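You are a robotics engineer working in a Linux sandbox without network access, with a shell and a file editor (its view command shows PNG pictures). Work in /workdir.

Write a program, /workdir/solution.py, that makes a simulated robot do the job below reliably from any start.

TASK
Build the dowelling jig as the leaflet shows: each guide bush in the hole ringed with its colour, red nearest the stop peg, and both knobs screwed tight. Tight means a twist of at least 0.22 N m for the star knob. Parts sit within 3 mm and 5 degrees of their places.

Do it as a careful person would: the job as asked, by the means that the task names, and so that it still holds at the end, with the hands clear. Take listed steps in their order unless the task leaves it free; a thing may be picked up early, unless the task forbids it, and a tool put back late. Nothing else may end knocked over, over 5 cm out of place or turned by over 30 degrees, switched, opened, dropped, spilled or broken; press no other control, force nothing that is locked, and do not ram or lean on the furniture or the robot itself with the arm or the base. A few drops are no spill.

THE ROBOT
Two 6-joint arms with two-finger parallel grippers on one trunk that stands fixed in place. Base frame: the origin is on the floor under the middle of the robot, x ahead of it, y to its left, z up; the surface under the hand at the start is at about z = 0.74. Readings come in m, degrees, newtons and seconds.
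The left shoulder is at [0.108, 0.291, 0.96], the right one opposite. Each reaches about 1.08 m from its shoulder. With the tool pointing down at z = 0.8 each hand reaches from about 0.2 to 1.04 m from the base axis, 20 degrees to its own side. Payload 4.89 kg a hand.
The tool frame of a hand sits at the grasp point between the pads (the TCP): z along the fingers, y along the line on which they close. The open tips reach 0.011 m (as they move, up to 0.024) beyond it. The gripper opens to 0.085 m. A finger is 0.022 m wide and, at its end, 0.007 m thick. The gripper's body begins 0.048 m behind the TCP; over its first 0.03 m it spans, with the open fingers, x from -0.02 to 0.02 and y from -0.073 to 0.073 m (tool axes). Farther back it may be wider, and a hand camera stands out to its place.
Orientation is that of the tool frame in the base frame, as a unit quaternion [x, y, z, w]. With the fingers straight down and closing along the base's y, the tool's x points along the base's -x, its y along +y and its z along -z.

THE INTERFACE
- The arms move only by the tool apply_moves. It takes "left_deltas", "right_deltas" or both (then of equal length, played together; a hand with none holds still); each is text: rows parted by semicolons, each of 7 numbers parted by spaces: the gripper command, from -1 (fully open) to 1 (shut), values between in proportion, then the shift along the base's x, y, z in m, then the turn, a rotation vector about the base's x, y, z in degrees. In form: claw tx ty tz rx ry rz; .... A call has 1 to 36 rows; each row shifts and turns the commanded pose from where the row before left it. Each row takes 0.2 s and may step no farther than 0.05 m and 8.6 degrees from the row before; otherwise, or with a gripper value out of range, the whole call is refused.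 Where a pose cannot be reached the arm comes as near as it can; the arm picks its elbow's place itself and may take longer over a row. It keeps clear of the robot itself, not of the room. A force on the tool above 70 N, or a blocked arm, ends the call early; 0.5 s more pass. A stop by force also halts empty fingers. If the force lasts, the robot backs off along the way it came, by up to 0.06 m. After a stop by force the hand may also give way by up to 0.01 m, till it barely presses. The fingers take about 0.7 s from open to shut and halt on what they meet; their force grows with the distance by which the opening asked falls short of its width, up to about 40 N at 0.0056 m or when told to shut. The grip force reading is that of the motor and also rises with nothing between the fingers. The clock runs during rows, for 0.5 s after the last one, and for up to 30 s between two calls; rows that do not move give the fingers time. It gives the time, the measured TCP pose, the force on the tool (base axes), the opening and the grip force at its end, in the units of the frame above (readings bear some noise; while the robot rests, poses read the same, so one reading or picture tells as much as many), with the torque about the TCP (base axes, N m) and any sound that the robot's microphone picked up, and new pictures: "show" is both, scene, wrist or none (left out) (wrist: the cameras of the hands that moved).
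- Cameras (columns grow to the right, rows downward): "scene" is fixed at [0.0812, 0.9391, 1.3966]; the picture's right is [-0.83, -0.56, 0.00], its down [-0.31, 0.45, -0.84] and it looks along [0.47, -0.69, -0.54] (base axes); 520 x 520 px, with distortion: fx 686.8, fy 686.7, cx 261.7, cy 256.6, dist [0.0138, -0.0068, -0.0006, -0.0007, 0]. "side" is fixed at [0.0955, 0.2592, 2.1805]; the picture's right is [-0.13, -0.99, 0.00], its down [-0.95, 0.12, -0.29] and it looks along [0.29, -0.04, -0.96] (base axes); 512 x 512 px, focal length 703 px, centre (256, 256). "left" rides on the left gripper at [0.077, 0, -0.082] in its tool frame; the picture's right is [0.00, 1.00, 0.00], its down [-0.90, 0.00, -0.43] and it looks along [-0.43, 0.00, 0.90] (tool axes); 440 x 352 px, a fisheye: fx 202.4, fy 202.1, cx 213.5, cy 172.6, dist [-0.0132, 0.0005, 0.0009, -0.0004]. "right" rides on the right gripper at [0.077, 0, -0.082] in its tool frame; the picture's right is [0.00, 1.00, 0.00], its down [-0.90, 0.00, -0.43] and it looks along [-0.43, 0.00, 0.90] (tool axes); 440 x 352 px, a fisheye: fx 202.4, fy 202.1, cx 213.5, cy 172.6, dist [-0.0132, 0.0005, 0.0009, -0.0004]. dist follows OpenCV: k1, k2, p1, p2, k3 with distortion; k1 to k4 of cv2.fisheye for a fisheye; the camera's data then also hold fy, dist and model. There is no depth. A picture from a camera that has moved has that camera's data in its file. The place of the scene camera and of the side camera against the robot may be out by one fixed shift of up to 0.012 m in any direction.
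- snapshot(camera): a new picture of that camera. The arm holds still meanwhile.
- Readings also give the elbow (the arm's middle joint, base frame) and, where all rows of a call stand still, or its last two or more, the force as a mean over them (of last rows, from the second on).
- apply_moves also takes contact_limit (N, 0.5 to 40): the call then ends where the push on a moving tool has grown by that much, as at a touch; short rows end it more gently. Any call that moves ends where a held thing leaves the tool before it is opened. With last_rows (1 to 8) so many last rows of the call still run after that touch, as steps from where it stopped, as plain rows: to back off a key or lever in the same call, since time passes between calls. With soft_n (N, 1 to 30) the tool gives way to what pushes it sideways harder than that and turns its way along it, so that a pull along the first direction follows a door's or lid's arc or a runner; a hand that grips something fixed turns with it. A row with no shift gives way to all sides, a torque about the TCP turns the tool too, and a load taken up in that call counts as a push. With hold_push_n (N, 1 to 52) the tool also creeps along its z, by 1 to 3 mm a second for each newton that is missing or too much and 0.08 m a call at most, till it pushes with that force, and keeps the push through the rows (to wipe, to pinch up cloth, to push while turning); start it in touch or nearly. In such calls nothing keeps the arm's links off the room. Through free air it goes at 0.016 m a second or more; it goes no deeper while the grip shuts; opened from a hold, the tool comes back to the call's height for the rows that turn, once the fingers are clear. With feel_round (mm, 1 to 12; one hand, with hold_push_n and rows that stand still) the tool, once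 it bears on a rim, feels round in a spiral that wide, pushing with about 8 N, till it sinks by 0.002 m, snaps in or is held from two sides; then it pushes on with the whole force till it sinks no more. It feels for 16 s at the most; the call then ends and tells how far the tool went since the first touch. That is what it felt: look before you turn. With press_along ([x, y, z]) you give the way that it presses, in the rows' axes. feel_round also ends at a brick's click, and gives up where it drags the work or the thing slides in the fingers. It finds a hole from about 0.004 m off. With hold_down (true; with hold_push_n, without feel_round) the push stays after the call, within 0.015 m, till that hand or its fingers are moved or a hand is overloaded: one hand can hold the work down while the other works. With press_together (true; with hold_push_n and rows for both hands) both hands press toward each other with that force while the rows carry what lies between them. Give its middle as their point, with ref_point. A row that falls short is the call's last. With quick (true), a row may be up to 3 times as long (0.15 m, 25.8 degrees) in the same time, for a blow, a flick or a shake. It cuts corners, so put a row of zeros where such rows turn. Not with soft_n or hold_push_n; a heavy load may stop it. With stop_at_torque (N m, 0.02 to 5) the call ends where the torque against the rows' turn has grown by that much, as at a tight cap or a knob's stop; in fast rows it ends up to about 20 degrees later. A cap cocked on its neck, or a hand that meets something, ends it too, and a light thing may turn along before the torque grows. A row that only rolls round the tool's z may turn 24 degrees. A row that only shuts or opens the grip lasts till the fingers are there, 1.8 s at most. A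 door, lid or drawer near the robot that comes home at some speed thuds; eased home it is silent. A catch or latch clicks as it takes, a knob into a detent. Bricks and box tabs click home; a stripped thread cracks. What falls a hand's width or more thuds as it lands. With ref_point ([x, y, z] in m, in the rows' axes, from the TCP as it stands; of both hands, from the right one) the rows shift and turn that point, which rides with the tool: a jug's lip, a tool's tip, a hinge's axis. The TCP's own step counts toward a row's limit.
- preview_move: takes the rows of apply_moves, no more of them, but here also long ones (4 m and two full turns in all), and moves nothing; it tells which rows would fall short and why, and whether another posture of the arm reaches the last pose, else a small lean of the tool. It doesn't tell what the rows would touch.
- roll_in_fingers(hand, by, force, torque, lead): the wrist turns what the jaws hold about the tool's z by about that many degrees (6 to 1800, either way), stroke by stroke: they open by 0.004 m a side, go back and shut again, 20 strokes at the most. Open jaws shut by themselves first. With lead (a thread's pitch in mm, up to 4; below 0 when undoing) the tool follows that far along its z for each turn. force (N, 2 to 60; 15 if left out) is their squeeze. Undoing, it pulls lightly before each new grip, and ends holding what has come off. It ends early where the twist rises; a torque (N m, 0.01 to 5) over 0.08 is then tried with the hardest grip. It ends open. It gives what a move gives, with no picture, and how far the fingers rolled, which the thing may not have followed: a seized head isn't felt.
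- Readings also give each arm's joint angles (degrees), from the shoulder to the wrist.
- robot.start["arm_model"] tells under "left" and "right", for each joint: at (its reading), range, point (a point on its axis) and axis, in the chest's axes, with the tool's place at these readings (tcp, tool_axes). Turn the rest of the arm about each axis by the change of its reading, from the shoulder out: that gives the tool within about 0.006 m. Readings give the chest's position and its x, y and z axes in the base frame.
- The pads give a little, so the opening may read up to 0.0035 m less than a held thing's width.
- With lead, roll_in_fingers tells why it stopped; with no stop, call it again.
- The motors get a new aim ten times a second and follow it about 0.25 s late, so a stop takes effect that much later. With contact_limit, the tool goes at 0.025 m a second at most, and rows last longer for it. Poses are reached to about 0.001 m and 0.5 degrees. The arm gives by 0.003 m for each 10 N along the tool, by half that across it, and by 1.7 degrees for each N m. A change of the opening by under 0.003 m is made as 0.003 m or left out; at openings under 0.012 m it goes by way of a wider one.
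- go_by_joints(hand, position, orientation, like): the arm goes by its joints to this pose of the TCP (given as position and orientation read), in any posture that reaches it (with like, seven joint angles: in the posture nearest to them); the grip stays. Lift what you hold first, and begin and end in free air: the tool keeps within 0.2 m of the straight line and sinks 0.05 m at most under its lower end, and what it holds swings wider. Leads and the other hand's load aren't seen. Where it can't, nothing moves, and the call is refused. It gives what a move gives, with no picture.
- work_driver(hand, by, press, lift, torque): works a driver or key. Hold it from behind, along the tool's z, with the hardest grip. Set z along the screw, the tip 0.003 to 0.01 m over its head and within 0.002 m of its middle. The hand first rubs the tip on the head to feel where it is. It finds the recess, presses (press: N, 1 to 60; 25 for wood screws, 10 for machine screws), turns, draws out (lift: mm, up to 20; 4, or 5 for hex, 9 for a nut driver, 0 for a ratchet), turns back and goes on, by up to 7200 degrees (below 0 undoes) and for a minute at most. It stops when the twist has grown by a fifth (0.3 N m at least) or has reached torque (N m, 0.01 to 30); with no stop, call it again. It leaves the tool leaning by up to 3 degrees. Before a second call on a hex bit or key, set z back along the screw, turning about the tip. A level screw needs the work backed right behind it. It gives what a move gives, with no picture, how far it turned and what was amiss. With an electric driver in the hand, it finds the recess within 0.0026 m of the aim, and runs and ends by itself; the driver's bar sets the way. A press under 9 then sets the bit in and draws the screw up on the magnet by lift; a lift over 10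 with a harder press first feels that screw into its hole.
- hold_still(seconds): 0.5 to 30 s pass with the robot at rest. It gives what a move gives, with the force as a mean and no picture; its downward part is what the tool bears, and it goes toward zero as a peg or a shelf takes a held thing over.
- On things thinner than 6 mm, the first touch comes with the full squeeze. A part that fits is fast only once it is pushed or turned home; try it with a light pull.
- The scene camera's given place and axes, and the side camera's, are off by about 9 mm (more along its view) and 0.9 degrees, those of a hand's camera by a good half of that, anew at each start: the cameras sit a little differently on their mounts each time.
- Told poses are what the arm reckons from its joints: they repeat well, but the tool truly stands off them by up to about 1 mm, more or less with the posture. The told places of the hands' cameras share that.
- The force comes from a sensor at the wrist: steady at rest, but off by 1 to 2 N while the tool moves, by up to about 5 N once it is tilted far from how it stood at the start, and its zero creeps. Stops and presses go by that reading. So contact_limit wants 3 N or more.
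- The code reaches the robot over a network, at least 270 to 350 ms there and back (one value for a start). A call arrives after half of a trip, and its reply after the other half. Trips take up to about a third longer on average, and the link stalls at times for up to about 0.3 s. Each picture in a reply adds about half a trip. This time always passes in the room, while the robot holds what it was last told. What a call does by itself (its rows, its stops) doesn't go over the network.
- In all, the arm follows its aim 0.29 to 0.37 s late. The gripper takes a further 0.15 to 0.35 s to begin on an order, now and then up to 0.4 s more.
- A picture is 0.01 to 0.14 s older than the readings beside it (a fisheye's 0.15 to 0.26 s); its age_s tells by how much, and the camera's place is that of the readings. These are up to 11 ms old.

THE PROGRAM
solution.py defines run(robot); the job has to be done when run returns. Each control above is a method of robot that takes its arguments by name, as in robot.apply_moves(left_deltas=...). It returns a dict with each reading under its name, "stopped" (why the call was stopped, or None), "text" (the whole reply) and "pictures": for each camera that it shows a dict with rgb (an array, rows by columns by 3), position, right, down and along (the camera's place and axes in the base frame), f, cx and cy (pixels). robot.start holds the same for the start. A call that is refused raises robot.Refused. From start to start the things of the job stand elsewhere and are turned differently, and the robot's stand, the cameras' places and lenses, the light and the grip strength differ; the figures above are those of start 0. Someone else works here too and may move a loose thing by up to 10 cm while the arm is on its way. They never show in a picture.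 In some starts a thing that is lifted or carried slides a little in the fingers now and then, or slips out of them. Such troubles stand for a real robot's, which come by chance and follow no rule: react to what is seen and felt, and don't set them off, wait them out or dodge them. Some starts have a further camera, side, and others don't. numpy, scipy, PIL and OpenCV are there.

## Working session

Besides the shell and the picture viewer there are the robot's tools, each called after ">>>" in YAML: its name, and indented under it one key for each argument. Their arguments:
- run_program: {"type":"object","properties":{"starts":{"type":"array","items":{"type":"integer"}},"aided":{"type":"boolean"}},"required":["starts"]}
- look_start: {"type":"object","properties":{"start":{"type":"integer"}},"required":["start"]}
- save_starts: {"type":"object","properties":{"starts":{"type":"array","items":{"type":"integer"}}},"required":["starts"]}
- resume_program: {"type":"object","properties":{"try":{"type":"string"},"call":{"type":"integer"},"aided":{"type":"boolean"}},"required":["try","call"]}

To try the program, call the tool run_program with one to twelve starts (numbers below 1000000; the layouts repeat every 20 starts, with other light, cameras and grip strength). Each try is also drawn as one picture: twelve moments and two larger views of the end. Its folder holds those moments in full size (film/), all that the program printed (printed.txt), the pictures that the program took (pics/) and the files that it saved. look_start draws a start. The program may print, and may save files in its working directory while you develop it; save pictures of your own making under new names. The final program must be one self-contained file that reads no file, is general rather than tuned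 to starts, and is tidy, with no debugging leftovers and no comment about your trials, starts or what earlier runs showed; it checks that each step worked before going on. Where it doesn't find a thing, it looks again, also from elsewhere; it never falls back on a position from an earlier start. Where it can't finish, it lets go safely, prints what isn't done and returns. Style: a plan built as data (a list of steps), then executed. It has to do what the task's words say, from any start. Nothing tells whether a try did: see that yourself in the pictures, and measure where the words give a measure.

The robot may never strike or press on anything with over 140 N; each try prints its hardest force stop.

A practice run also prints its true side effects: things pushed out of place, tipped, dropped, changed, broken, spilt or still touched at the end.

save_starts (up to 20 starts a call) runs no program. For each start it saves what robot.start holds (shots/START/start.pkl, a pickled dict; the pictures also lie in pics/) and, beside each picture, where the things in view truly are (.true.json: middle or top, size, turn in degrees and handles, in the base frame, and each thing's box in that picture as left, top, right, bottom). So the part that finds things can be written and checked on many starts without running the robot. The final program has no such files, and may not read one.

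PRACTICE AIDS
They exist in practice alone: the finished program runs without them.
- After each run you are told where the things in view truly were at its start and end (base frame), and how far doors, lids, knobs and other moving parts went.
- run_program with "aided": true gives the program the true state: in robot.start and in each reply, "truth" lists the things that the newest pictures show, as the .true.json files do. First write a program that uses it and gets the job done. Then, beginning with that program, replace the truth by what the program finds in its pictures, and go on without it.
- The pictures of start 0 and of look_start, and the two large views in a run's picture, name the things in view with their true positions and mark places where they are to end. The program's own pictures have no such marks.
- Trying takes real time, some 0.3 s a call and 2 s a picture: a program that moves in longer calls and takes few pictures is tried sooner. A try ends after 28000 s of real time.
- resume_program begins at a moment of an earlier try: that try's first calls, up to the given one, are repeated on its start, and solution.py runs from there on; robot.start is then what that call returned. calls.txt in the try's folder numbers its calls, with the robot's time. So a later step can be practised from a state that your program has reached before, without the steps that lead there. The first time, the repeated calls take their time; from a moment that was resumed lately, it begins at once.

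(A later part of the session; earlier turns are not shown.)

```bash
cd /workdir; cat src/60_bench.py src/40_finding.py
```

```text
# ---------------------------------------------------------------- keeping track of the bench

TRAVEL_Z = 0.94
LEAFLET_LOOKS = [(0.50, 0.17, 1.04, 0, 35), (0.48, 0.32, 1.02, -20, 35), (0.46, 0.17, 0.98, 15, 45)]
SURVEY = [(0.42, 0.16, 0.95, 0), (0.42, 0.42, 0.95, 0), (0.55, 0.32, 0.88, 100), (0.60, 0.32, 0.88, 0),
          (0.55, 0.32, 0.88, -100), (0.60, 0.14, 0.95, 0), (0.78, 0.14, 0.95, 0), (0.80, 0.42, 0.95, 0)]
SECOND_SURVEY = [(0.66, 0.46, 0.92, 50), (0.36, 0.36, 0.92, 100), (0.36, 0.20, 0.92, -60), (0.68, 0.22, 0.92, -60)]
FINDING_ORDER = [BASE, BAR, FENCE, RED, YELLOW, BLUE, WASHER, SPACER, KNOB, PEG]
CLEAR_LEAD, MOST_MISFIT = 0.15, 0.6


def gap_to(tool, opening, cloud):
    """The distance from a hand to the nearest of some points; below 0 where one lies inside it."""
    points = carry(invert(tool), cloud[np.linalg.norm(cloud - tool[:3, 3], axis=1) < 0.25])
    boxes = hand_boxes(opening)
    beyond = np.maximum(boxes[:, :1] - points, points - boxes[:, 1:])
    return np.min(np.linalg.norm(beyond.clip(0), axis=-1) + beyond.max(-1).clip(None, 0), initial=0.1)


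def unperched(kind):
    return FLAT_WASHER if kind is WASHER else kind


class Bench:
    """What stands on the table and where, and the ways over it."""

    def __init__(self, rig):
        self.rig = rig
        self.leaflet = self.base = None
        self.racks, self.loose, self.fitted = [], [], []
        self.failed_grips, self.doubted = [], []

    def things(self, but=None):
        return [thing for thing in [self.leaflet, self.base] + self.racks + self.loose + self.fitted
                if thing and thing is not but]

    def around(self, part):
        """The other things, but for those that a part stands on or in."""
        return [thing for thing in self.things(but=part) if not thing.contains(part.foot, 2 * MM + part.kind.perch)]

    def arm_for(self, point):
        return self.rig.left if point[1] > 0 else self.rig.right

    def cramped(self, arm, pose, margin):
        """Whether the hand or its load would come within a margin of the leaflet or of the wall behind it."""
        if not self.leaflet:
            return False
        load = carry(pose, arm.load.cloud()[::5] if arm.load else np.zeros((1, 3)))
        farthest = max(pose[0, 3] + max(0.085, 0.115 * pose[0, 0]), load[:, 0].max())
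        return (farthest + margin > self.leaflet.pose[0, 3] + WALL_BEHIND_LEAFLET or self.leaflet.contains(load, margin)
                or gap_to(pose, arm.asked_opening, self.leaflet.cloud()[::3]) < margin)

    def drawn_back(self, arm, pose):
        """The pose, drawn back toward the robot until it has room."""
        while any(self.cramped(arm, shift(x=-back) @ pose, 0.035) for back in (0, 0.1, 0.2)) and pose[0, 3] > 0.35:
            pose = shift(x=-0.02) @ pose
        return pose

    def route(self, arm, goal):
        """Waypoints up, across and down to a pose, round the leaflet where need be."""
        ends = [at_height(pose, max(pose[2, 3], TRAVEL_Z)) for pose in (arm.pose, goal)]
        for limit in (1.2, 0.7, 0.62, 0.54, 0.46):
            across = [shift(x=min(0, limit - pose[0, 3])) @ pose for pose in ends]
            if not any(self.cramped(arm, pose, 0.02) for pose in arm.line(*across)[:-1]):
                break
        waypoints = [arm.pose]
        for pose in (ends[0], *across, ends[1], goal):
            if distance(pose, waypoints[-1]) > 0.1 * MM or np.abs(turn_between(pose, waypoints[-1])).max() > 0.01:
                waypoints.append(pose)
        return waypoints[1:]

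    def park(self, arm):
        try:
            if distance(arm.pose, arm.parked) > 0.01:
                arm.go(*self.route(arm, arm.parked))
        except Stuck:
            if arm.pose[2, 3] < TRAVEL_Z - 0.02:
                raise
            arm.unwind()

    def park_both(self):
        for arm in self.rig.arms:
            self.park(arm)

    def look_from(self, arm, pose):
        self.park(arm.other)
        return arm.look(*self.route(arm, pose))

    def glance(self, routes):
        """Views from where the arms get to on their routes, be it short of the ends."""
        try:
            self.rig.move({arm: arm.way(route) for arm, route in routes.items()}, rest=3, show='wrist')
        except Stuck:
            self.rig.move({arm: [] for arm in routes}, rest=3, show='wrist')
        return [arm.view() for arm in routes]

    def look_with_both(self, x, y, z, yaw, pitch=0):
        poses = {arm: hand_pose(x, arm.sign * y, z, arm.sign * yaw, pitch) for arm in self.rig.arms}
        return self.glance({arm: [self.drawn_back(arm, pose)] for arm, pose in poses.items()})

    def look_closely(self, point, z, yaws=(-50, 50), arm=None):
        """Views of a point from different sides."""
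        arm = arm or self.arm_for(point)
        poses = [hand_pose(*point[:2], z, yaw) @ shift(x=-0.02) for yaw in yaws]
        if arm.heading(arm.pose)[1] > 0:
            poses.reverse()
        self.park(arm.other)
        return [view for pose in poses for view in self.glance({arm: self.route(arm, self.drawn_back(arm, pose))})]

    def candidates(self, kind, count, views, anywhere):
        """Where a kind of part may be: as parts are laid out, or anywhere, which takes in the tops of other things."""
        places = [(kind, None)]
        if anywhere:
            decks = [self.base] + self.racks + [thing for thing in self.fitted + self.loose if thing.kind is BAR]
            places += [(unperched(kind), deck) for deck in decks + [None] * (kind.perch > 0)]
        fits = [fit for sought, deck in places
                for fit in search(sought, views, self.rig.table, self.things(), count, deck)]
        return sorted(fits, key=lambda fit: -fit.match)

    def find(self, kind, count, views, anywhere=False, share=1.0):
        """Up to so many parts of a kind that show with this share of the usual clearness.

        Doubtful places get a closer look, which is added to the views.
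        """
        fits = self.candidates(kind, count, views, anywhere)
        weakest = fits[count - 1].match if len(fits) >= count else 0
        rivals = [fit for fit in fits[:count + 2] if fit.match > max(weakest - CLEAR_LEAD, kind.least_match / 2)]
        print(kind.name, [(round(float(f.match), 2), f.middle / MM, round(lean_of(f.pose))) for f in rivals])  # DEV
        unsure = len(rivals) > count or weakest < kind.least_match
        doubtful = [fit for fit in rivals
                    if (unsure and fit.match < weakest + CLEAR_LEAD) or anywhere or lean_of(fit.pose) > 20]
        if doubtful:
            for fit in doubtful:
                views += self.look_closely(fit.middle, max(0.87, fit.middle[2] + 0.1), (-75, 75))
            fits = self.candidates(kind, count, views, anywhere)
            print('  again', [(round(float(f.match), 2), f.middle / MM, round(lean_of(f.pose))) for f in fits[:count + 1]])  # DEV
        return [fit for fit in fits[:count] if fit.match > share * kind.least_match]

    def find_all(self, kind, count, views, anywhere=False):
        """So many parts of a kind. If they don't show, it looks from elsewhere and makes do with fainter sightings."""
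        for stations, share in (([], 1.0), (SECOND_SURVEY, 0.65)):
            for station in stations:
                views += self.look_from_both(*station)
            found = self.find(kind, count, views, anywhere, share)
            if len(found) == count:
                return found
        raise Trouble(f'no {kind.name} is to be seen')

    def look_from_both(self, *station):
        for arm in self.rig.arms:
            if arm.sign * arm.pose[1, 3] < 0.13 or arm.pose[2, 3] < 0.91:
                self.park(arm)
        return self.look_with_both(*station)

    def sight_leaflet(self):
        """Looks ahead until the leaflet is seen, and gives the pair of views that show it."""
        for station in LEAFLET_LOOKS:
            pair = self.look_with_both(*station)
            self.leaflet = find_leaflet(pair)
            if self.leaflet:
                return pair
        raise Trouble('no leaflet is to be seen')

    def line_up_cameras(self):
        """Looks the table over until its pattern tells how the hand cameras sit, and gives the pairs of views."""
        pairs = []
        for stations in (SURVEY, SECOND_SURVEY):
            pairs += [self.look_with_both(*station) for station in stations]
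            (self.rig.left.mount, self.rig.right.mount), misfits = zip(*map(calibrate, zip(*pairs)))
            print('misfits', misfits)  # DEV
            if max(misfits) < MOST_MISFIT:
                return pairs
        raise Trouble('the cameras could not be lined up')

    def survey(self, kinds):
        """Finds the leaflet, the table, the base, the racks and these parts."""
        views = []
        for pair in [self.sight_leaflet()] + self.line_up_cameras():
            for arm, view in zip(self.rig.arms, pair):
                view.remount(arm.mount)
                views.append(view)
        self.leaflet = fit_leaflet(self.leaflet.pose, views)
        far_edge = self.leaflet.pose[0, 3] + TABLE_BEHIND_LEAFLET
        self.rig.table = np.minimum(table_top(views), (far_edge, np.inf)).astype(np.float32)
        print('leaflet', self.leaflet.match, self.leaflet.pose[:3, 3], self.rig.table.ravel())  # DEV
        for view in views:
            view.refer_to(self.rig.table)
        self.base = self.rig.base = self.find_all(BASE, 1, views)[0]
        for kind in FINDING_ORDER[1:]:
            if kind is WASHER:
                blocks = find_racks(views, self.rig.table, self.things())
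                self.racks = [block for block in blocks if block.middle[0] < self.leaflet.pose[0, 3] + 0.05]
            self.loose += self.find_all(kind, kinds.count(kind), views)

    def find_again(self, thing):
        """Looks for a lost thing near its last place, all over the table, and over its seat if it was on the jig."""
        def promise(fit):
            failures = sum(np.linalg.norm(tool[:2, 3] - fit.middle[:2]) < 0.02 for tool in self.failed_grips)
            return fit.match - 0.1 * failures - CLEAR_LEAD * ramp(np.linalg.norm(fit.middle - thing.middle), 0, 0.3)

        self.loose = [other for other in self.loose if other is not thing]
        kind = WASHER if thing.kind is FLAT_WASHER else thing.kind
        views = self.look_closely(thing.middle, 0.96)
        views += [view for x, y, _, yaw in SURVEY for view in self.look_from_both(x, y, 0.95, yaw)]
        found = self.find(kind, 2, views, anywhere=True)
        if any(other.contains(thing.cloud(), 2 * MM) for other in [self.base] + self.fitted):
            near = self.look_closely(thing.middle, 0.92, (-75, 75))
            raised = [Thing(unperched(kind), shift(z=z * MM) @ thing.pose) for z in range(0, 25, 6)]
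            fits = [follow(guess, near, self.things(), rise=3, tip=2) for guess in raised]
            found += [fit for fit in fits if fit.match > kind.least_match]
        self.loose.append(max(found or self.find_all(kind, 1, views, anywhere=True), key=promise))

    def jig(self):
        """The base with what has been fitted to it, as one thing."""
        parts = [Thing(part.kind, invert(self.base.pose) @ part.pose) for part in self.fitted]
        return Thing(replace(BASE, paint='any', parts=parts), self.base.pose)

    def move_jig(self, motion):
        for thing in [self.base] + self.fitted:
            thing.pose = motion @ thing.pose

    def sight_jig(self, views, blockers=(), ends=False):
        """Follows the jig, and tells whether it was seen, if asked with its ends and not only its long sides.

        Without its ends it is not followed lengthwise. A faint sighting counts only if it shows no change.
        """
        jig, blockers = self.jig(), [self.leaflet, *self.racks, *self.loose, *blockers]
        seen = follow(jig, views, blockers)
        length = seen.pose[:3, 0]
        ends_show = edge_match(jig.kind, seen.pose, views, blockers, facing=[length])[0] > 0.25
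        if not ends_show:
            seen.pose = shift(*length * (length @ (jig.middle - seen.middle))) @ seen.pose
        moved = np.linalg.norm(seen.cloud() - jig.cloud(), axis=1).max()
        print(f'  jig {seen.match:.2f}', (seen.middle - jig.middle)[:2] / MM, round(wrap(yaw_of(seen.pose) - yaw_of(jig.pose)), 2), edge_match(jig.kind, seen.pose, views, blockers, facing=[seen.pose[:3, 0]]))  # DEV
        if seen.match < (0.2 if moved < 2.5 * MM else 0.4) or ends and not ends_show:
            return False
        self.move_jig(seen.pose @ invert(jig.pose))
        return True

    def find_jig(self):
        """Looks for the jig with an empty hand, from high up and from three sides."""
        jig, holder = self.jig(), self.rig.holder
        views = self.look_closely(jig.middle, 1.0, (-60, 0, 60), holder and holder.other)
        known = [self.leaflet] + self.racks + self.loose
        fits = [follow(jig, views, known)] + search(jig.kind, views, self.rig.table, known, 1)
        seen = max(fits, key=lambda fit: fit.match)
        print(f'  find_jig {seen.match:.2f}', (seen.middle - jig.middle)[:2] / MM, round(wrap(yaw_of(seen.pose) - yaw_of(jig.pose)), 2), np.array([f.match for f in fits]))  # DEV
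        if seen.match < 0.25:
            raise Trouble('the jig is not to be seen')
        self.move_jig(seen.pose @ invert(jig.pose))


# ---------------------------------------------------------------- finding things on the table

class Chart(Picture):
    """Views merged into one picture from above, which is sharp at one height."""
    BOUNDS, STEP = (0.14, 1.14, -0.72, 0.72), 2 * MM

    def __init__(self, views, z):
        super().__init__()
        self.grid = ground_grid(self.BOUNDS, self.STEP, z)
        total, weight = np.zeros(self.grid.shape), np.zeros(self.grid.shape[:2])
        for view in views:
            near = np.linalg.norm(self.grid - view.eye, axis=-1) < 0.7
            pixels, rays = view.project(self.grid[near]), self.grid[near] - view.eye
            trust = (rays[:, 2] / (rays ** 2).sum(1)) ** 4 * (sample(view.clear, pixels) > 0.99)
            total[near] += trust[:, None] * sample(view.logs, pixels)
            weight[near] += trust
        self.seen = weight > 0
        self.logs = (total / (weight[..., None] + 1e-9)).astype(np.float32)

    def project(self, points):
        return (points[..., :2] - self.grid[0, 0, :2])[..., ::-1] / self.STEP

    def area(self, points, margin=0.0):
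        """The cells within a margin of the points' convex hull."""
        hull = cv2.convexHull(np.round(self.project(points)).astype(np.int32))
        mask = cv2.fillConvexPoly(np.zeros(self.seen.shape, np.uint8), hull, 1)
        return cv2.polylines(mask, [hull], True, 1, int(2 * margin / self.STEP) + 1) > 0

    def patch_heat(self, paint, corners, yaw):
        """How much a patch of this paint and outline would stand out from its surroundings, at each cell."""
        rim = max(5, int(np.ptp(corners, axis=0).min() / self.STEP / 4))
        half = int(np.linalg.norm(corners, axis=1).max() / self.STEP) + rim + 1
        cells = (corners @ turn(Z, yaw)[:2, :2].T)[:, ::-1] / self.STEP + half
        inside = cv2.fillPoly(np.zeros((2 * half + 1,) * 2, np.float32), [np.round(cells).astype(np.int32)], 1)
        around = cv2.dilate(inside, disc(rim)) - inside
        return cv2.filter2D(self.signal(paint), -1, inside / inside.sum() - around / around.sum())

    def ring_heat(self, paint, corners):
        """How much of a round border of this paint shows about each cell, less what straight edges account for."""
        cells, spokes = self.project(self.grid), corners[::2, ::-1] / self.STEP
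        heat = blur(np.mean([self.border_match(paint, cells + 0.65 * spoke, None, cells + spoke + 2 * unit(spoke))
                             for spoke in spokes], axis=0), 0.7)
        ends = np.round(15 * unit(circle(1)[:14])).astype(int)
        lines = [cv2.line(np.zeros((31, 31), np.uint8), 15 - end, 15 + end, 1) for end in ends]
        return heat - np.max([cv2.morphologyEx(heat, cv2.MORPH_OPEN, line) for line in lines], axis=0)

    def peaks(self, paint, corners, yaws, allowed, count):
        """The poses at which an outline fits best; a round one has no yaws."""
        heats = [self.patch_heat(paint, corners, yaw) for yaw in yaws] or [self.ring_heat(paint, corners)]
        heat, best = np.max(heats, axis=0) * allowed, np.argmax(heats, axis=0)
        poses = []
        while len(poses) < count and heat.max() > 0.08:
            cell = np.unravel_index(heat.argmax(), heat.shape)
            poses.append(flat_pose(*self.grid[cell], yaws[best[cell]] if yaws else 0))
            heat[self.area(carry(poses[-1], np.c_[corners, np.zeros(len(corners))]), 8 * MM)] = 0
        return poses


def table_top(views):
    """The corners of the table."""
    chart = Chart(views, TABLE)
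    bare = cv2.morphologyEx((chart.signal('table') * chart.seen > 0.6).astype(np.uint8), cv2.MORPH_OPEN, disc(4))
    _, labels, stats, _ = cv2.connectedComponentsWithStats(bare)
    points = chart.grid[labels == 1 + stats[1:, cv2.CC_STAT_AREA].argmax()]
    return cv2.boxPoints(cv2.minAreaRect(points[:, :2].astype(np.float32)))


def best_views(views, point, blockers, count):
    """The nearest views that show a point."""
    def shows(view):
        hidden = any(other.hides(view.eye, point[None], 0, 0.9)[0] for other in blockers)
        return sample(view.clear, view.project(point[None]))[0] > 0.99 and not hidden
    return sorted(filter(shows, views), key=lambda view: np.linalg.norm(view.eye - point))[:count]


def fit_leaflet(pose, views):
    views, axes = best_views(views, pose[:3, 3], [], 6), turn(Z, yaw_of(pose))[:3, :3]
    fit = refine(LEAFLET, pose, views, [], (20, 20, 0.1, 3, 0.1, 4), axes, reaches=(8, 6, 4, 3))
    return Thing(LEAFLET, fit.pose, edge_match(LEAFLET, fit.pose, views, [], width=3)[0])


def find_leaflet(views):
    chart = Chart(views, TABLE)
    feet = chart.peaks('paper', rectangle(-210, 210, 0, 40), range(-140, -39, 4), chart.seen, 6)
    fits = [fit_leaflet(foot @ turn(X, LEAFLET_SLOPE), views) for foot in feet]
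    print('  leaflets', np.array([f.match for f in fits]))  # DEV
    return max((fit for fit in fits if fit.match > LEAFLET.least_match), key=lambda fit: fit.match, default=None)


def resting_poses(kind, spot, tilt):
    """The poses in which a part may rest on a spot, tilted so about its x axis."""
    if kind.long:
        ends = (0, 180) if kind.period == 360 or tilt == 90 else (0,)
        yaws = [yaw_of(spot) + end + skew for end in ends for skew in (-3, -1, 1, 3)]
    else:
        yaws = np.arange(0, 360, 20) if tilt % 180 else np.arange(0, max(kind.period, 1), 6)
    tipped = Thing(kind, turn(X, tilt))
    resting = shift(*-tipped.foot) @ tipped.pose
    return [flat_pose(*spot[:3, 3], yaw) @ resting for yaw in yaws]


def shows_rings(bar, views):
    """Whether a guide bar lies with its rings up. Even from afar the yellow one is greener than the red."""
    face = bar.pose @ shift(z=BAR.deck * (lean_of(bar.pose) < 90))
    rings = carry(face, [np.pad(circle(hole + 12.5, x), ((0, 0), (0, 1))) for x, hole in RINGS.values()])
    red, yellow, _ = np.median([colour_features(sample(view.logs, view.project(rings)))[1] for view in views], (0, 2))
    print('   rings', round(lean_of(bar.pose)), round(bar.match, 2), round(yellow - red, 3)) if bar.match > 0.45 else 0  # DEV
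    return yellow - red > 0.05


def identify(kind, spot, views, blockers):
    """The pose near a spot that fits a kind of part best. A short part seldom leans, a long one may."""
    views = best_views(views, spot[:3, 3] + kind.deck * Z, blockers, 4)
    resting, leaning = (4, 4, 0.1, 0.2, 0.2, 6), (4, 4, 3, 5, 5, 6)
    radius = (16 if kind.long else 8) * MM
    fits = []
    for tilt in kind.tilts:
        for guess in slide_search(kind, resting_poses(kind, spot, tilt), views, blockers, radius)[:2]:
            for freedom, doubt in [(leaning, 0)] if kind.long else [(resting, 0), (leaning, 0.12)]:
                fit = refine(kind, guess.pose, views, blockers, freedom)
                afloat = fit.foot[2] - spot[2, 3]
                unlikely = ramp(abs(afloat), 3 * MM, 12 * MM) * (afloat < 0 or not kind.long)
                wrong_face = kind is BAR and fit.match > 0 and tilt == 180 * shows_rings(fit, views)
                fit.match -= doubt + 0.04 * (60 < tilt < 135) + 0.2 * unlikely + 0.35 * wrong_face
                fit.match *= not fit.clashes(blockers)
                fits.append(fit)
    return max(fits, key=lambda fit: fit.match)


def settled(thing, level):
    """The thing set square and down on a level, where it is that nearly."""
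    kind, pose = thing.kind, thing.pose
    for tilt in kind.tilts:
        upright = pose @ turn(X, -tilt)
        propped = kind.long and abs(pose[2, 0]) > 1.5 * DEG
        if lean_of(upright) < 13 and not propped or not kind.width:
            pose = flat_pose(*thing.middle, yaw_of(upright)) @ turn(X, tilt) @ shift(*-kind.middle)
            afloat = (Thing(kind, pose).foot[2] if tilt else pose[2, 3]) - level
            return Thing(kind, shift(z=-afloat * (afloat < 3 * MM)) @ pose, thing.match)
    return thing


def follow(thing, views, blockers, rise=0.1, tip=0.05):
    """The thing as new views show it, within 1 cm of where it was. It may have risen (mm) and tipped (degrees)."""
    kind = thing.kind
    skews = (-2, 0, 2) if kind.long else np.arange(0, max(kind.period, 1), 6)
    poses = [turn_about(thing.middle, Z, skew) @ thing.pose for skew in skews]
    guess = slide_search(kind, poses, views, blockers, 10 * MM)[0]
    return refine(kind, guess.pose, views, blockers, (3, 3, rise, tip, tip, 3), reaches=(3, 2, 1.5, 1.5))


def free_area(chart, table, known):
    """The cells of the table that are not behind the leaflet or taken up by a part."""
    area = chart.area(table)
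    for other in known:
        if other.kind is LEAFLET:
            area &= ~chart.area(np.r_[other.cloud(), other.cloud() + X], 0.01)
        elif other.kind.width:
            area &= ~chart.area(other.cloud())
    return area


def bulk(values):
    """The span of the values, without thin tails."""
    density = (np.abs(values[:, None] - values[::5]) < 3).sum(1)
    dense = values[density > 0.4 * density.max()]
    return dense.min(), dense.max()


def find_racks(views, table, known):
    """The pale blocks on the table that are none of the known things."""
    chart = Chart(views, TABLE + RACK_HEIGHT * MM)
    pale = (np.maximum(chart.signal('pale'), chart.signal('paper')) > 0.5) & free_area(chart, table, known)
    blocks = cv2.morphologyEx(pale.astype(np.uint8), cv2.MORPH_CLOSE, disc(2))
    for contour in cv2.findContours(blocks, cv2.RETR_LIST, cv2.CHAIN_APPROX_NONE)[0]:
        if len(contour) < 150:
            cv2.fillPoly(blocks, [contour], 1)
    count, labels = cv2.connectedComponents(cv2.morphologyEx(blocks, cv2.MORPH_OPEN, disc(6)))
    racks = []
    for points in (chart.grid[labels == label] for label in range(1, count)):
        x, y, _ = points.mean(0)
        along = np.linalg.eigh(np.cov(points[:, :2].T))[1][:, 1]
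        pose = flat_pose(x, y, TABLE, np.arctan2(along[1], along[0]) / DEG)
        spans = [bulk(values) for values in carry(invert(pose), points).T[:2] / MM]
        if np.ptp(spans[0]) > 45 and cv2.pointPolygonTest(table, (x, y), True) > 0.035:
            racks.append(Thing(Kind('rack', 'pale', [Prism(rectangle(*spans[0], *spans[1]), 0, RACK_HEIGHT)]), pose))
    return racks


def search(kind, views, table, known, count, support=None):
    """The likeliest places of a kind of part, on the table or a support, clear of known things; the best first."""
    top = kind.solids[0]
    level = support.pose[2, 3] + support.kind.deck if support else TABLE + kind.perch
    chart = Chart(views, level + top.z - 3 * MM)
    in_the_way = [other for other in known if not support or other.top > level + MM]
    allowed = free_area(chart, table, in_the_way)
    if support:
        allowed &= chart.area(support.cloud())
    elif kind.perch:
        allowed &= np.any([chart.area(other.cloud(), 0.03) for other in known if other.kind.name == 'rack'], axis=0)
    if kind.long:
        peaks = chart.peaks(kind.paint, top.corners, range(0, 180, 4), allowed, count + 4)
        spots = [at_height(peak, level) for peak in peaks]
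    else:
        glances = []
        rings, patches = (chart.peaks(kind.paint, top.corners, yaws, allowed, n) for yaws, n in (([], 30), ([0], 8)))
        for peak in rings + patches:
            nearest = best_views(views, peak[:3, 3], known, 4)
            glances += slide_search(kind, [at_height(peak, level)], nearest, known, 6 * MM)
        spots = []
        for glance in sorted(glances, key=lambda glance: -glance.match):
            if not glance.clashes(known) and all(distance(glance.pose, spot) > 3 * MM for spot in spots):
                spots.append(glance.pose)
        spots = spots[:count + 5]
    fits = [identify(kind, spot, views, known) for spot in spots]
    fits += [identify(kind, shift(*fit.middle[:2], level), views, known) for fit in fits
             if fit.match > 0.3 and lean_of(fit.pose) > 20 and not kind.long]
    found = []
    for fit in sorted(fits, key=lambda fit: -fit.match):
        free = sample(allowed.astype(np.float32), chart.project(fit.middle[None]))[0] > 0.5
        if free and not fit.clashes(known + found):
            found.append(settled(fit, level))
    return found
```

```bash
cd /workdir; cat src/10_geometry.py src/50_arms.py
```

```text
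"""Builds the dowelling jig with two arms, guided by their hand cameras and by touch."""
from dataclasses import dataclass, field, replace
from functools import partial

import cv2
import numpy as np
from scipy.spatial import KDTree
from scipy.spatial.transform import Rotation

MM = 0.001
DEG = np.pi / 180
TABLE = 0.74
X, Y, Z = np.eye(3)


# ---------------------------------------------------------------- poses (4 x 4 matrices)

def make_pose(position=(0, 0, 0), axes=np.eye(3)):
    pose = np.eye(4)
    pose[:3, :3], pose[:3, 3] = axes, position
    return pose


def shift(x=0.0, y=0.0, z=0.0):
    return make_pose((x, y, z))


def turn(axis, degrees):
    return make_pose(axes=Rotation.from_rotvec(np.asarray(axis) * degrees * DEG).as_matrix())


def turn_about(point, axis, degrees):
    return shift(*point) @ turn(axis, degrees) @ shift(*-point)


def flat_pose(x, y, z, yaw):
    return shift(x, y, z) @ turn(Z, yaw)


def at_height(pose, z):
    return shift(z=z - pose[2, 3]) @ pose


def invert(pose):
    return np.linalg.inv(pose)


def carry(pose, points):
    return np.asarray(points) @ pose[:3, :3].T + pose[:3, 3]


def yaw_of(pose):
    return np.arctan2(pose[1, 0], pose[0, 0]) / DEG


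def lean_of(pose):
    return np.arccos(np.clip(pose[2, 2], -1, 1)) / DEG


def turn_between(a, b):
    """The rotation vector, in degrees, that takes pose a to pose b."""
    return Rotation.from_matrix(b[:3, :3] @ a[:3, :3].T).as_rotvec(degrees=True)


def distance(a, b):
    return float(np.linalg.norm(a[:3, 3] - b[:3, 3]))


def wrap(degrees, period=360):
    return (degrees + period / 2) % period - period / 2


def unit(vectors):
    return vectors / (np.linalg.norm(vectors, axis=-1, keepdims=True) + 1e-12)


def ramp(values, zero_at, one_at):
    return np.clip((values - zero_at) / (one_at - zero_at), 0, 1)


# ---------------------------------------------------------------- shapes (sizes given in mm)

def circle(diameter, x=0, y=0, lobe=0):
    """A circle, or with lobe a six-lobed star, as points in metres."""
    angles = np.linspace(0, 2 * np.pi, 48 if lobe else 28, endpoint=False)
    radii = diameter / 2 + lobe * (np.cos(6 * angles) - 1)
    return np.c_[x + radii * np.cos(angles), y + radii * np.sin(angles)] * MM


def rectangle(x0, x1, y0, y1, spacing=4):
    corners = np.array([(x0, y0), (x1, y0), (x1, y1), (x0, y1), (x0, y0)], float)
    sides = [np.linspace(a, b, max(int(np.linalg.norm(b - a) / spacing), 8), endpoint=False)
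             for a, b in zip(corners, corners[1:])]
    return np.concatenate(sides) * MM


class Outline:
    """A closed line at one height, with what shows there: a paint's border, a bore or a pale line."""

    def __init__(self, corners, z, signal):
        following = np.roll(corners, -1, axis=0)
        self.corners, self.z, self.signal = corners, z * MM, signal
        self.points = (corners + following) / 2
        self.along = unit(following - corners)
        self.outward = self.along[:, ::-1] * (1, -1)

    def samples(self, chosen, z, rise):
        count = int(chosen.sum())
        return (np.c_[self.points[chosen], np.full(count, z)], np.c_[self.along[chosen], np.zeros(count)],
                np.c_[self.outward[chosen], np.full(count, rise)])

    def seen_from(self, eye):
        """Points, tangents and outward directions of what an eye sees of it, which is nothing at a grazing angle."""
        height = eye[2] - self.z if self.z else -eye[2]
        return self.samples(np.full(len(self.points), height > 0.33 * np.linalg.norm(eye)), self.z, 0.0)


class Prism(Outline):
    """An outline drawn up from z0 to z1."""

    def __init__(self, corners, z0, z1, signal=None):
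        super().__init__(corners, z1, signal)
        self.bottom = z0 * MM
        hull = cv2.convexHull(np.round(corners / MM, 2).astype(np.float32))[:, 0] * MM
        normals = unit(np.roll(hull, -1, axis=0) - hull)[:, ::-1] * (1, -1)
        self.normals = np.r_[np.c_[normals, np.zeros(len(hull))], [Z, -Z]]
        self.offsets = np.r_[(normals * hull).sum(1), self.z, -self.bottom]

    def seen_from(self, eye):
        facing = ((eye[:2] - self.points) * self.outward).sum(1) > 0
        pieces = [self.samples(facing != (eye[2] > self.z), self.z, 1.0),
                  self.samples(facing != (eye[2] < self.bottom), self.bottom, -1.0)]
        heights = np.arange(self.bottom + MM, self.z, 2.5 * MM)
        for i in np.flatnonzero(facing != np.roll(facing, 1)):
            outward = np.r_[self.outward[i] + self.outward[i - 1], 0]
            pieces.append((np.c_[np.tile(self.corners[i], (len(heights), 1)), heights],
                           np.tile(Z, (len(heights), 1)), np.tile(outward, (len(heights), 1))))
        return tuple(np.concatenate(column) for column in zip(*pieces))

    def crossed(self, eye, points, margin, beyond=1.0):
        """Whether the sight lines from the eye to the points pass through the prism."""
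        room = self.offsets + margin - self.normals @ eye
        rate = (points - eye) @ self.normals.T
        with np.errstate(divide='ignore', invalid='ignore'):
            reach = room / rate
        enter = np.where(rate < 0, reach, 0).max(1)
        leave = np.where(rate >= 0, reach, np.inf).min(1)
        return enter < np.minimum(leave, beyond)

    def cloud(self):
        """Points over its two ends."""
        middle = self.corners.mean(0)
        rings = max(int(np.abs(self.corners - middle).max(0).min() / (5 * MM)), 1)
        flat = np.concatenate([middle + (self.corners - middle) * k / rings for k in range(1, rings + 1)])
        return np.concatenate([np.c_[flat, np.full(len(flat), z)] for z in (self.bottom, self.z)])


@dataclass(eq=False)
class Kind:
    """A kind of part. Its frame has the origin in the middle of its lowest end, with z up.

    width, grip_z: what the fingers span, and the height of their tips. period: the turn after which it looks the same.
    tilts: how it may lie. perch: how high it is laid out. least_match: how clearly it must show to count as seen.
    parts: things that ride on it, in its frame.
    """
    name: str
    paint: str
    solids: list
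    marks: list = field(default_factory=list)
    width: float = 0.0
    grip_z: float = 0.0
    period: float = 0.0
    tilts: tuple = (0,)
    perch: float = 0.0
    least_match: float = 0.4
    parts: tuple = ()

    @property
    def deck(self):
        return max(outline.z for outline in self.solids[:1] + self.marks)

    @property
    def long(self):
        return self.solids[0].corners.max() > 0.1

    @property
    def stem(self):
        """The length of its lower end, which goes into a hole or is held while it is handed over."""
        return min(self.solids[-1].z, SHANK * MM)

    @property
    def middle(self):
        return (self.solids[0].bottom + self.solids[0].z) / 2 * Z


BASE_TOP, STUD_TOP, STUD_X, STUD_Y = 24, 93, 105, 20
FENCE_X, FENCE_Y, PEG_X, PEG_Y = 70, 50, -72, 16
SHANK, SPACER_HEIGHT, BAR_HEIGHT, WASHER_HEIGHT = 14, 34, 18, 3
RINGS = {'red': (-45, 12), 'yellow': (0, 15), 'blue': (45, 18)}


def bush(colour, bore):
    shank = RINGS[colour][1]
    return Kind(colour + ' bush', colour,
                [Prism(circle(shank + 6.4), SHANK + 0.3, 25.7, colour), Prism(circle(shank), 0, SHANK)],
                [Outline(circle(bore - 0.7), z, 'bore') for z in (0, 26)],
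                width=(shank + 7) * MM, grip_z=16 * MM, tilts=(0, 77, 180))


BASE = Kind('base', 'slate',
            [Prism(rectangle(-134, 134, -69, 69), 0, BASE_TOP - 1)]
            + [Prism(circle(8, x, STUD_Y), BASE_TOP, STUD_TOP) for x in (-STUD_X, STUD_X)],
            [Outline(rectangle(-134.6, 134.6, -69.6, 69.6), BASE_TOP, 'line'),
             Outline(circle(14, PEG_X, PEG_Y), BASE_TOP, 'line')]
            + [Outline(circle(10, x, FENCE_Y), BASE_TOP, 'line') for x in (-FENCE_X, FENCE_X)],
            period=360, least_match=0.28)
PEG = Kind('stop peg', 'pale', [Prism(circle(20), SHANK + 0.5, 35.5, 'wood'), Prism(circle(12), 0.5, SHANK, 'wood')],
           width=20 * MM, grip_z=19 * MM, tilts=(0, 90, 180), least_match=0.53)
FENCE = Kind('fence', 'brown',
             [Prism(rectangle(-125, 125, -11, 11), 12.5, 38, 'brown')]
             + [Prism(circle(8, x), 0.5, 12, 'pale') for x in (-FENCE_X, FENCE_X)],
             width=22 * MM, grip_z=20 * MM, period=180, tilts=(0, 90, 180))
SPACER = Kind('spacer', 'brown', [Prism(circle(30), 0.5, SPACER_HEIGHT - 1, 'brown')],
              [Outline(circle(9), z, 'bore') for z in (0, SPACER_HEIGHT)], width=30 * MM, grip_z=22 * MM, tilts=(0, 90))
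BAR = Kind('guide bar', 'pale', [Prism(rectangle(-123, 123, -19, 19), 0, BAR_HEIGHT, 'pale')],
           [Outline(circle(hole, x), z, 'bore')
            for x, hole in [(-STUD_X, 9), (STUD_X, 9), *RINGS.values()] for z in (0, BAR_HEIGHT)]
           + [Outline(circle(hole + 15.6, x), BAR_HEIGHT, colour) for colour, (x, hole) in RINGS.items()],
           width=38 * MM, grip_z=3.5 * MM, period=360, tilts=(0, 90, 180))
RED, YELLOW, BLUE = bush('red', 6), bush('yellow', 8), bush('blue', 10)
WASHER = Kind('washer', 'steel', [Prism(circle(25.4), 0, WASHER_HEIGHT, 'steel')],
              [Outline(circle(9.3), WASHER_HEIGHT, 'bore')], width=26 * MM, grip_z=-5 * MM, perch=22 * MM)
FLAT_WASHER = replace(WASHER, grip_z=-1.5 * MM, perch=0.0)
KNOB = Kind('star knob', 'black', [Prism(circle(40.5, lobe=1.8), 10, 22, 'black'), Prism(circle(20), 0, 10, 'black')],
            [Outline(circle(size), z, signal) for size, signal in ((12, 'brass'), (8, 'bore')) for z in (0, 22)],
            width=36 * MM, grip_z=3.5 * MM, period=60, tilts=(0, 46, 90, 180), least_match=0.36)
LEAFLET = Kind('leaflet', 'paper', [Prism(rectangle(-210, 210, 0, 297, spacing=10), -2, 0, 'paper')], period=360)
LEAFLET_SLOPE, RACK_HEIGHT = 62, 18
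TABLE_BEHIND_LEAFLET, WALL_BEHIND_LEAFLET = 0.12, 0.23


def tip_reach(opening):
    """How far the finger tips stand beyond the TCP at an opening."""
    return float(np.interp(opening, (0, 0.017, 0.03, 0.043, 0.064, 0.085), (23.9, 24.2, 23.6, 22.3, 17.7, 10.7))) * MM


def hand_boxes(opening):
    """Boxes (low corner, high corner) round the fingers, their links, the palm, camera and wrist, in the tool frame."""
    gap, tip = opening / 2 / MM, tip_reach(opening) / MM
    knuckle = 63 + gap / 4
    boxes = [((-11, gap, tip - 12), (11, gap + 8, tip)), ((-11, gap, tip - 38), (11, gap + 12, tip - 12)),
             ((-20, min(gap, 12), -48), (20, gap + 28, tip - 38))]
    boxes += [((x0, -y1, z0), (x1, -y0, z1)) for (x0, y0, z0), (x1, y1, z1) in boxes]
    boxes += [((-20, -knuckle, -78), (20, knuckle, -44)), ((-40, -knuckle, -100), (40, knuckle, -66)),
              ((-70, -50, -300), (50, 50, -85)), ((40, -28, -135), (110, 28, -66))]
    return np.array(boxes, float) * MM


# ---------------------------------------------------------------- moving the arms

DOWN = turn(Y, 180)
FULL_OPENING, SPARE = 0.085, 10 * MM
ARM_LENGTH, WRIST_AHEAD, WRIST_ASIDE, WRIST_ABOVE = 0.817, 0.1, 0.134, 0.242


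class Trouble(Exception):
    """Something did not go as it should."""


class Misfit(Trouble):
    """The part in the hand does not go into its place."""


class Misheld(Trouble):
    """The part in the hand is held so that it cannot be put in."""


class Stuck(Trouble):
    """An arm cannot follow its way."""


class Lost(Trouble):
    """A part is not where it was thought to be."""

    def __init__(self, thing, how):
        super().__init__(f'the {thing.kind.name} {how}')
        self.thing = thing


def hand_pose(x, y, z, yaw=0, pitch=0):
    """The fingers down, or pitched forward; at yaw 0 the camera is on the robot's side."""
    return flat_pose(x, y, z, yaw) @ turn(Y, -pitch) @ DOWN


def as_text(rows):
    return '; '.join(' '.join(f'{value:.5f}' for value in row) for row in rows)


class Arm:
    def __init__(self, rig, side, sign):
        self.rig, self.side, self.sign = rig, side, sign
        self.root, self.shoulder = np.array([0.06, sign * 0.42, 0.96]), np.array([0.108, sign * 0.291])
        self.parked = hand_pose(0.40, sign * 0.48, 1.0)
        self.asked_opening = FULL_OPENING
        self.mount = np.zeros(6)
        self.load, self.load_width = None, 0.0

    def read(self, name):
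        return self.rig.reading[f'{self.side}_{name}']

    @property
    def pose(self):
        return make_pose(self.read('position'), Rotation.from_quat(self.read('orientation')).as_matrix())

    @property
    def opening(self):
        return self.read('grip_width')

    @property
    def other(self):
        return self.rig.right if self is self.rig.left else self.rig.left

    @property
    def held(self):
        """The load, which is kept in the tool's frame, in the robot's."""
        return Thing(self.load.kind, self.pose @ self.load.pose)

    def view(self):
        rig = self.rig
        view = View(rig.reading['pictures'][self.side], self.pose, self.opening, self.mount, rig.table, rig.base)
        view.held = [self.held] if self.load else []
        return view

    def heading(self, pose):
        """The direction from the shoulder to a pose, and the wrist's roll there."""
        ahead, aside = pose[:2, 3] - self.shoulder
        bearing = np.arctan2(aside, ahead) / DEG
        _, _, sine, cosine = Rotation.from_matrix((pose @ DOWN)[:3, :3]).as_quat()
        return bearing, wrap(2 * np.arctan2(sine, cosine) / DEG - bearing)

    def overreach(self, point):
        """How far a point lies beyond the stretched arm with its fingers down; below 0 where it lies within reach."""
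        ahead, aside, up = point + WRIST_ABOVE * Z - self.root
        outward = np.sqrt(max(ahead ** 2 + aside ** 2 - WRIST_ASIDE ** 2, 0)) - WRIST_AHEAD
        return np.hypot(outward, up) - ARM_LENGTH

    def within_reach(self, pose):
        while self.overreach(pose[:3, 3]) > -5 * MM:
            pose = shift(*unit((self.root - pose[:3, 3])[:2]) * MM) @ pose
        return pose

    def line(self, start, end, stride=0.04):
        """Poses, a row apart, on a straight way that keeps the wrist's roll off its stop."""
        yaws = [sum(self.heading(pose)) for pose in (start, end)]
        tilts = [Rotation.from_matrix((pose @ DOWN @ turn(Z, -yaw))[:3, :3]).as_rotvec(degrees=True)
                 for pose, yaw in zip((start, end), yaws)]
        turning = abs(yaws[1] - yaws[0]) + np.linalg.norm(tilts[1] - tilts[0])
        count = int(max(distance(start, end) / stride, turning / 8.3)) + 1
        ends = np.array([np.r_[pose[:3, 3], tilt, yaw] for pose, tilt, yaw in zip((start, end), tilts, yaws)])
        mixes = np.linspace(*ends, count + 1)[1:]
        return [shift(*mix[:3]) @ turn(mix[3:6], 1) @ turn(Z, mix[6]) @ DOWN for mix in mixes]

    def way(self, waypoints, stride=0.04):
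        legs = zip([self.pose] + waypoints, waypoints)
        return [self.within_reach(pose) for start, end in legs for pose in self.line(start, end, stride)]

    def rows(self, poses, count):
        """The rows that lead through the poses, made up to a count with rows that stand still."""
        claw = 1 - 2 * self.asked_opening / FULL_OPENING
        steps = [[claw, *(b[:3, 3] - a[:3, 3]), *turn_between(a, b)] for a, b in zip([self.pose] + poses, poses)]
        return steps + [[claw] + [0] * 6] * (count - len(steps))

    def reaches(self, waypoints):
        poses = self.way(waypoints)
        rows = self.rows(poses[::-(len(poses) // Rig.MOST_ROWS + 1)][::-1], 0)
        return 'every row is in reach' in self.rig.robot.preview_move(**{f'{self.side}_deltas': as_text(rows)})['text']

    def go(self, *waypoints, stride=0.04, **options):
        return self.rig.move({self: self.way(list(waypoints), stride)}, **options)

    def look(self, *waypoints, **options):
        self.go(*waypoints, rest=3, show='wrist', **options)
        return self.view()

    def unwind(self):
        """Goes to its parking place joint by joint, back into the posture in which it began."""
        self.rig.call('go_by_joints', hand=self.side, position=self.parked[:3, 3].tolist(),
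                      orientation=Rotation.from_matrix(self.parked[:3, :3]).as_quat().tolist(),
                      like=self.rig.robot.start[f'{self.side}_joint angles'])

    def set_opening(self, opening):
        self.asked_opening = min(opening, FULL_OPENING)
        self.rig.call('apply_moves', **{f'{self.side}_deltas': as_text(self.rows([], 5))})

    def grip(self, load, width):
        """Shuts the fingers, and tells whether they hold something of this width."""
        self.set_opening(0)
        print('  grip', self.opening, self.read('grasp_force'))  # DEV
        if -4 * MM < self.opening - width < 3 * MM:
            self.load, self.load_width = load, self.opening
        else:
            self.set_opening(max(self.opening, width) + SPARE)
        return bool(self.load)

    def release(self):
        self.load = None
        self.set_opening(self.load_width + SPARE)


class Rig:
    """The robot, its latest readings, and what its cameras take their bearings from: the table and the base on it."""
    MOST_ROWS = 36

    def __init__(self, robot):
        self.robot, self.reading, self.table, self.base = robot, robot.start, None, None
        self.arms = self.left, self.right = Arm(self, 'left', 1), Arm(self, 'right', -1)

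    @property
    def holder(self):
        return next((arm for arm in self.arms if arm.load), None)

    def call(self, control, **arguments):
        self.reading = getattr(self.robot, control)(**arguments)
        for arm in self.arms:
            gone = f'({arm.side} hand): the held thing left' in self.reading['text']
            if arm.load and (gone or arm.opening < min(arm.load_width, arm.load.kind.width) - 5 * MM):
                dropped = arm.held
                print('  DROP', self.reading['stopped'], dropped.middle / MM, arm.opening)  # DEV
                arm.release()
                raise Lost(dropped, 'slipped out of the fingers')
        return self.reading

    def move(self, ways, rest=1, show='none', **options):
        """Plays each arm's poses. Tells whether it was stopped, which only a move with options may be."""
        count = max(map(len, ways.values())) + rest
        rows = {arm: arm.rows(poses, count) for arm, poses in ways.items()}
        for first in range(0, count, self.MOST_ROWS):
            last = first + self.MOST_ROWS
            deltas = {f'{arm.side}_deltas': as_text(rows[arm][first:last]) for arm in rows}
            stop = self.call('apply_moves', show=show if last >= count else 'none', **deltas, **options)['stopped']
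            if stop and not options:
                raise Trouble(f'a move was stopped: {stop}')
            if stop:
                return True
            if 'out of reach' in self.reading['text']:
                raise Stuck('an arm fell short of its way')
        return False
```

```bash
cd /workdir; cat show.sh; cat chaos12.py; cat buildy.sh; grep -n "Trouble\|DROP\|hold cost\|seen\|dragged\|  at \|grip" runs/037_start222/out.txt | tail -80 | cut -c1-200
```

```text
# show.sh run 'FROM' 'TO'
sed -n "/^$2/,/^$3/p" runs/$1/out.txt | awk '/hold cost/{if(h++>1)next} !/hold cost/{h=0} {print}' | sed 's/array(//g; s/np.float64//g' | cut -c1-${4:-210}


# ---- dev: long parts let fall over the jig
import random as _rnd
_line_up, _done = line_up, []
PLAN = PLAN[:CHAOS[0]]; ATTEMPTS = 12
def _truth(name):
    for _, _, r in _L.log[::-1]:
        c = [(np.array(t['centre']) / MM, t['tilt'], t['yaw']) for t in r.get('truth', []) if name.split()[-1] in t['name'] and name.split()[0] in t['name']] if r['pictures'] else []
        if c: return c
_find_again = Bench.find_again
def _fa(self, thing):
    try: _find_again(self, thing)
    except Trouble:
        print('NOT FOUND', _truth(thing.kind.name)); raise
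    part = self.loose[-1]
    print('FOUND', part.kind.name, round(part.match, 2), part.middle / MM, round(lean_of(part.pose)), 'true', _truth(part.kind.name))
Bench.find_again = _fa
def line_up(bench, step, arm):
    rng = _rnd.Random(int(bench.rig.robot.start['left_position'][0] * 1e4) * 100 + len(_done))
    if _done.count(step) < CHAOS[1].get(PLAN.index(step), 0):
        _done.append(step)
        seat = best_seat(bench, step, arm, invert(arm.load.pose))[1]
        on_base = invert(bench.base.pose) @ seat
        bench.park(arm.other)
        poses = arm.way(bench.route(arm, at_height(bench.base.pose @ shift(y=-on_base[1, 3]) @ on_base @ invert(arm.load.pose), TRAVEL_Z)))
        n = rng.randint(max(2, len(poses) - 4), len(poses) + 1)
        bench.rig.move({arm: poses[:n]})
        part = arm.held; arm.load = None; arm.set_opening(0.06); arm.set_opening(0.05)
        raise Lost(part, f'was let fall at {part.middle / MM}')
    return _line_up(bench, step, arm)
cd /workdir; cat src/[0-9]*.py > solution.py; echo "CHAOS = $2" >> solution.py; cat $1 wrap.py >> solution.py; python3 -c "import solution"
113:  at [ 0.06 -0.54 -0.09] None
114:  grip 0.0189 26.8
115:Trouble: the red bush was let fall at [ 465.74 -100.27  919.91].
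119:  hold cost 1.13 left -47 [ 0.   21.54  1.  ] 22
120:  seen 0.90 [ 0.59 -0.38] 77
121:  seen 0.71 [-0.13 -0.65] 77
122:  at [-0.08 -0.14 -0.27] None
123:  grip 0.0119 26.5
126:  grip 0.0192 27.0
138:  hold cost 0.07 left -76 [ 0.    0.   39.97] 32
139:  seen 0.96 [ 0.17 -0.19] 0
140:  seen 0.82 [ 0.25 -0.43] 0
141:  at [ 0.23 -0.61  0.47] None
142:  grip 0.0217 27.0
152:  hold cost 0.01 right 25 [ 0.    0.   39.83] 35
153:  seen 0.67 [-0.34  1.1 ] 0
154:  seen 0.77 [-0.2   0.37] 0
155:  at [ 0.25  0.42 -0.47] None
156:  grip 0.0248 26.5
157:Trouble: the blue bush was let fall at [402.   -86.06 919.5 ].
161:  hold cost 0.81 right 55 [ 0.    0.   39.83] 35
162:  seen 0.74 [-0.43 -0.2 ] 0
163:  seen 0.54 [0.12 0.53] 0
164:  at [-0.37  0.04  0.16] None
165:  grip 0.0248 26.4
175:  hold cost 0.01 right 60 [ 0.    0.   18.78] 36
176:  seen 0.58 [-0.82  0.5 ] 0
177:  seen 0.57 [0.28 0.37] 0
178:  at [-0.04  0.16  0.58] None
179:  grip 0.0248 26.9
180:Trouble: the washer was let fall at [ 459.08 -148.96  923.6 ].
188:  hold cost 0.00 right -1 [ 0.    0.   18.78] 36
189:  seen 0.67 [0.85 0.62] 0
190:  seen 0.79 [-0.43 -0.16] 0
191:  at [-0.68 -0.19  0.19] None
192:  grip 0.0259 27.3
201:  hold cost 0.05 right 1 [ 0.    0.   22.28] 36
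202:  seen 0.34 [-0.41 -1.09] 0
203:  seen 0.25 [-0.86 -1.39] 0
204:  at [-0.17 -0.19 -0.62] stopped in row 4 (right hand): the force on the tool changed by as muc
205:  grip 0.0 21.9
206:Trouble: the washer could not be gripped.
214:  hold cost 0.05 right -44 [ 0.    0.   22.28] 36
215:  seen 0.36 [-0.79  1.69] 0
216:  seen 0.30 [-1.14  0.71] 0
217:  at [ 0.37  0.31 -0.72] None
218:  grip 0.0 21.4
219:Trouble: the washer could not be gripped.
227:  hold cost 0.00 right 29 [ 0.    0.   22.28] 36
228:  seen 0.27 [ 4.6  -7.41] 0
229:Trouble: the washer is not where it was.
237:  hold cost 0.05 right 46 [ 0.    0.   22.28] 36
238:  seen 0.35 [ 1.55 -4.26] 0
239:Trouble: the washer is not where it was.
247:  hold cost 0.06 right -89 [ 0.    0.   22.28] 36
248:  seen 0.35 [0.03 2.63] 0
249:Trouble: the washer is not where it was.
257:  hold cost 0.01 right 74 [ 0.    0.   22.28] 36
258:  seen 0.30 [ 0.79 -5.83] 0
259:Trouble: the washer is not where it was.
267:  hold cost 0.06 right 91 [ 0.    0.   22.28] 36
268:  seen 0.31 [ 5.33 -0.12] 0
269:Trouble: the washer is not where it was.
277:  hold cost 0.06 left -6 [ 0.    0.   22.28] 36
278:  seen 0.35 [-0.31 -1.06] 0
279:  seen 0.21 [-0.6   2.65] 0
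280:Trouble: the washer is not where it was.
288:  hold cost 0.06 left -35 [ 0.    0.   22.28] 36
289:  seen 0.31 [-0.02  2.19] 0
290:Trouble: the washer is not where it was.
298:  hold cost 0.80 left 9 [ 0.    0.   22.28] 36
299:  seen 0.32 [-1.8  -3.07] 0
300:Trouble: the washer is not where it was.
308:  hold cost 0.89 right 121 [ 0.    0.   22.28] 36
309:  seen 0.18 [-9.17 -0.95] 0
310:Trouble: the washer is not where it was.
318:  hold cost 1.21 right -77 [ 0.    0.   22.28] 36
319:  seen 0.40 [0.41 1.86] 0
320:  seen 0.00 [-10. -10.] 0
321:Trouble: the washer is not where it was.
```

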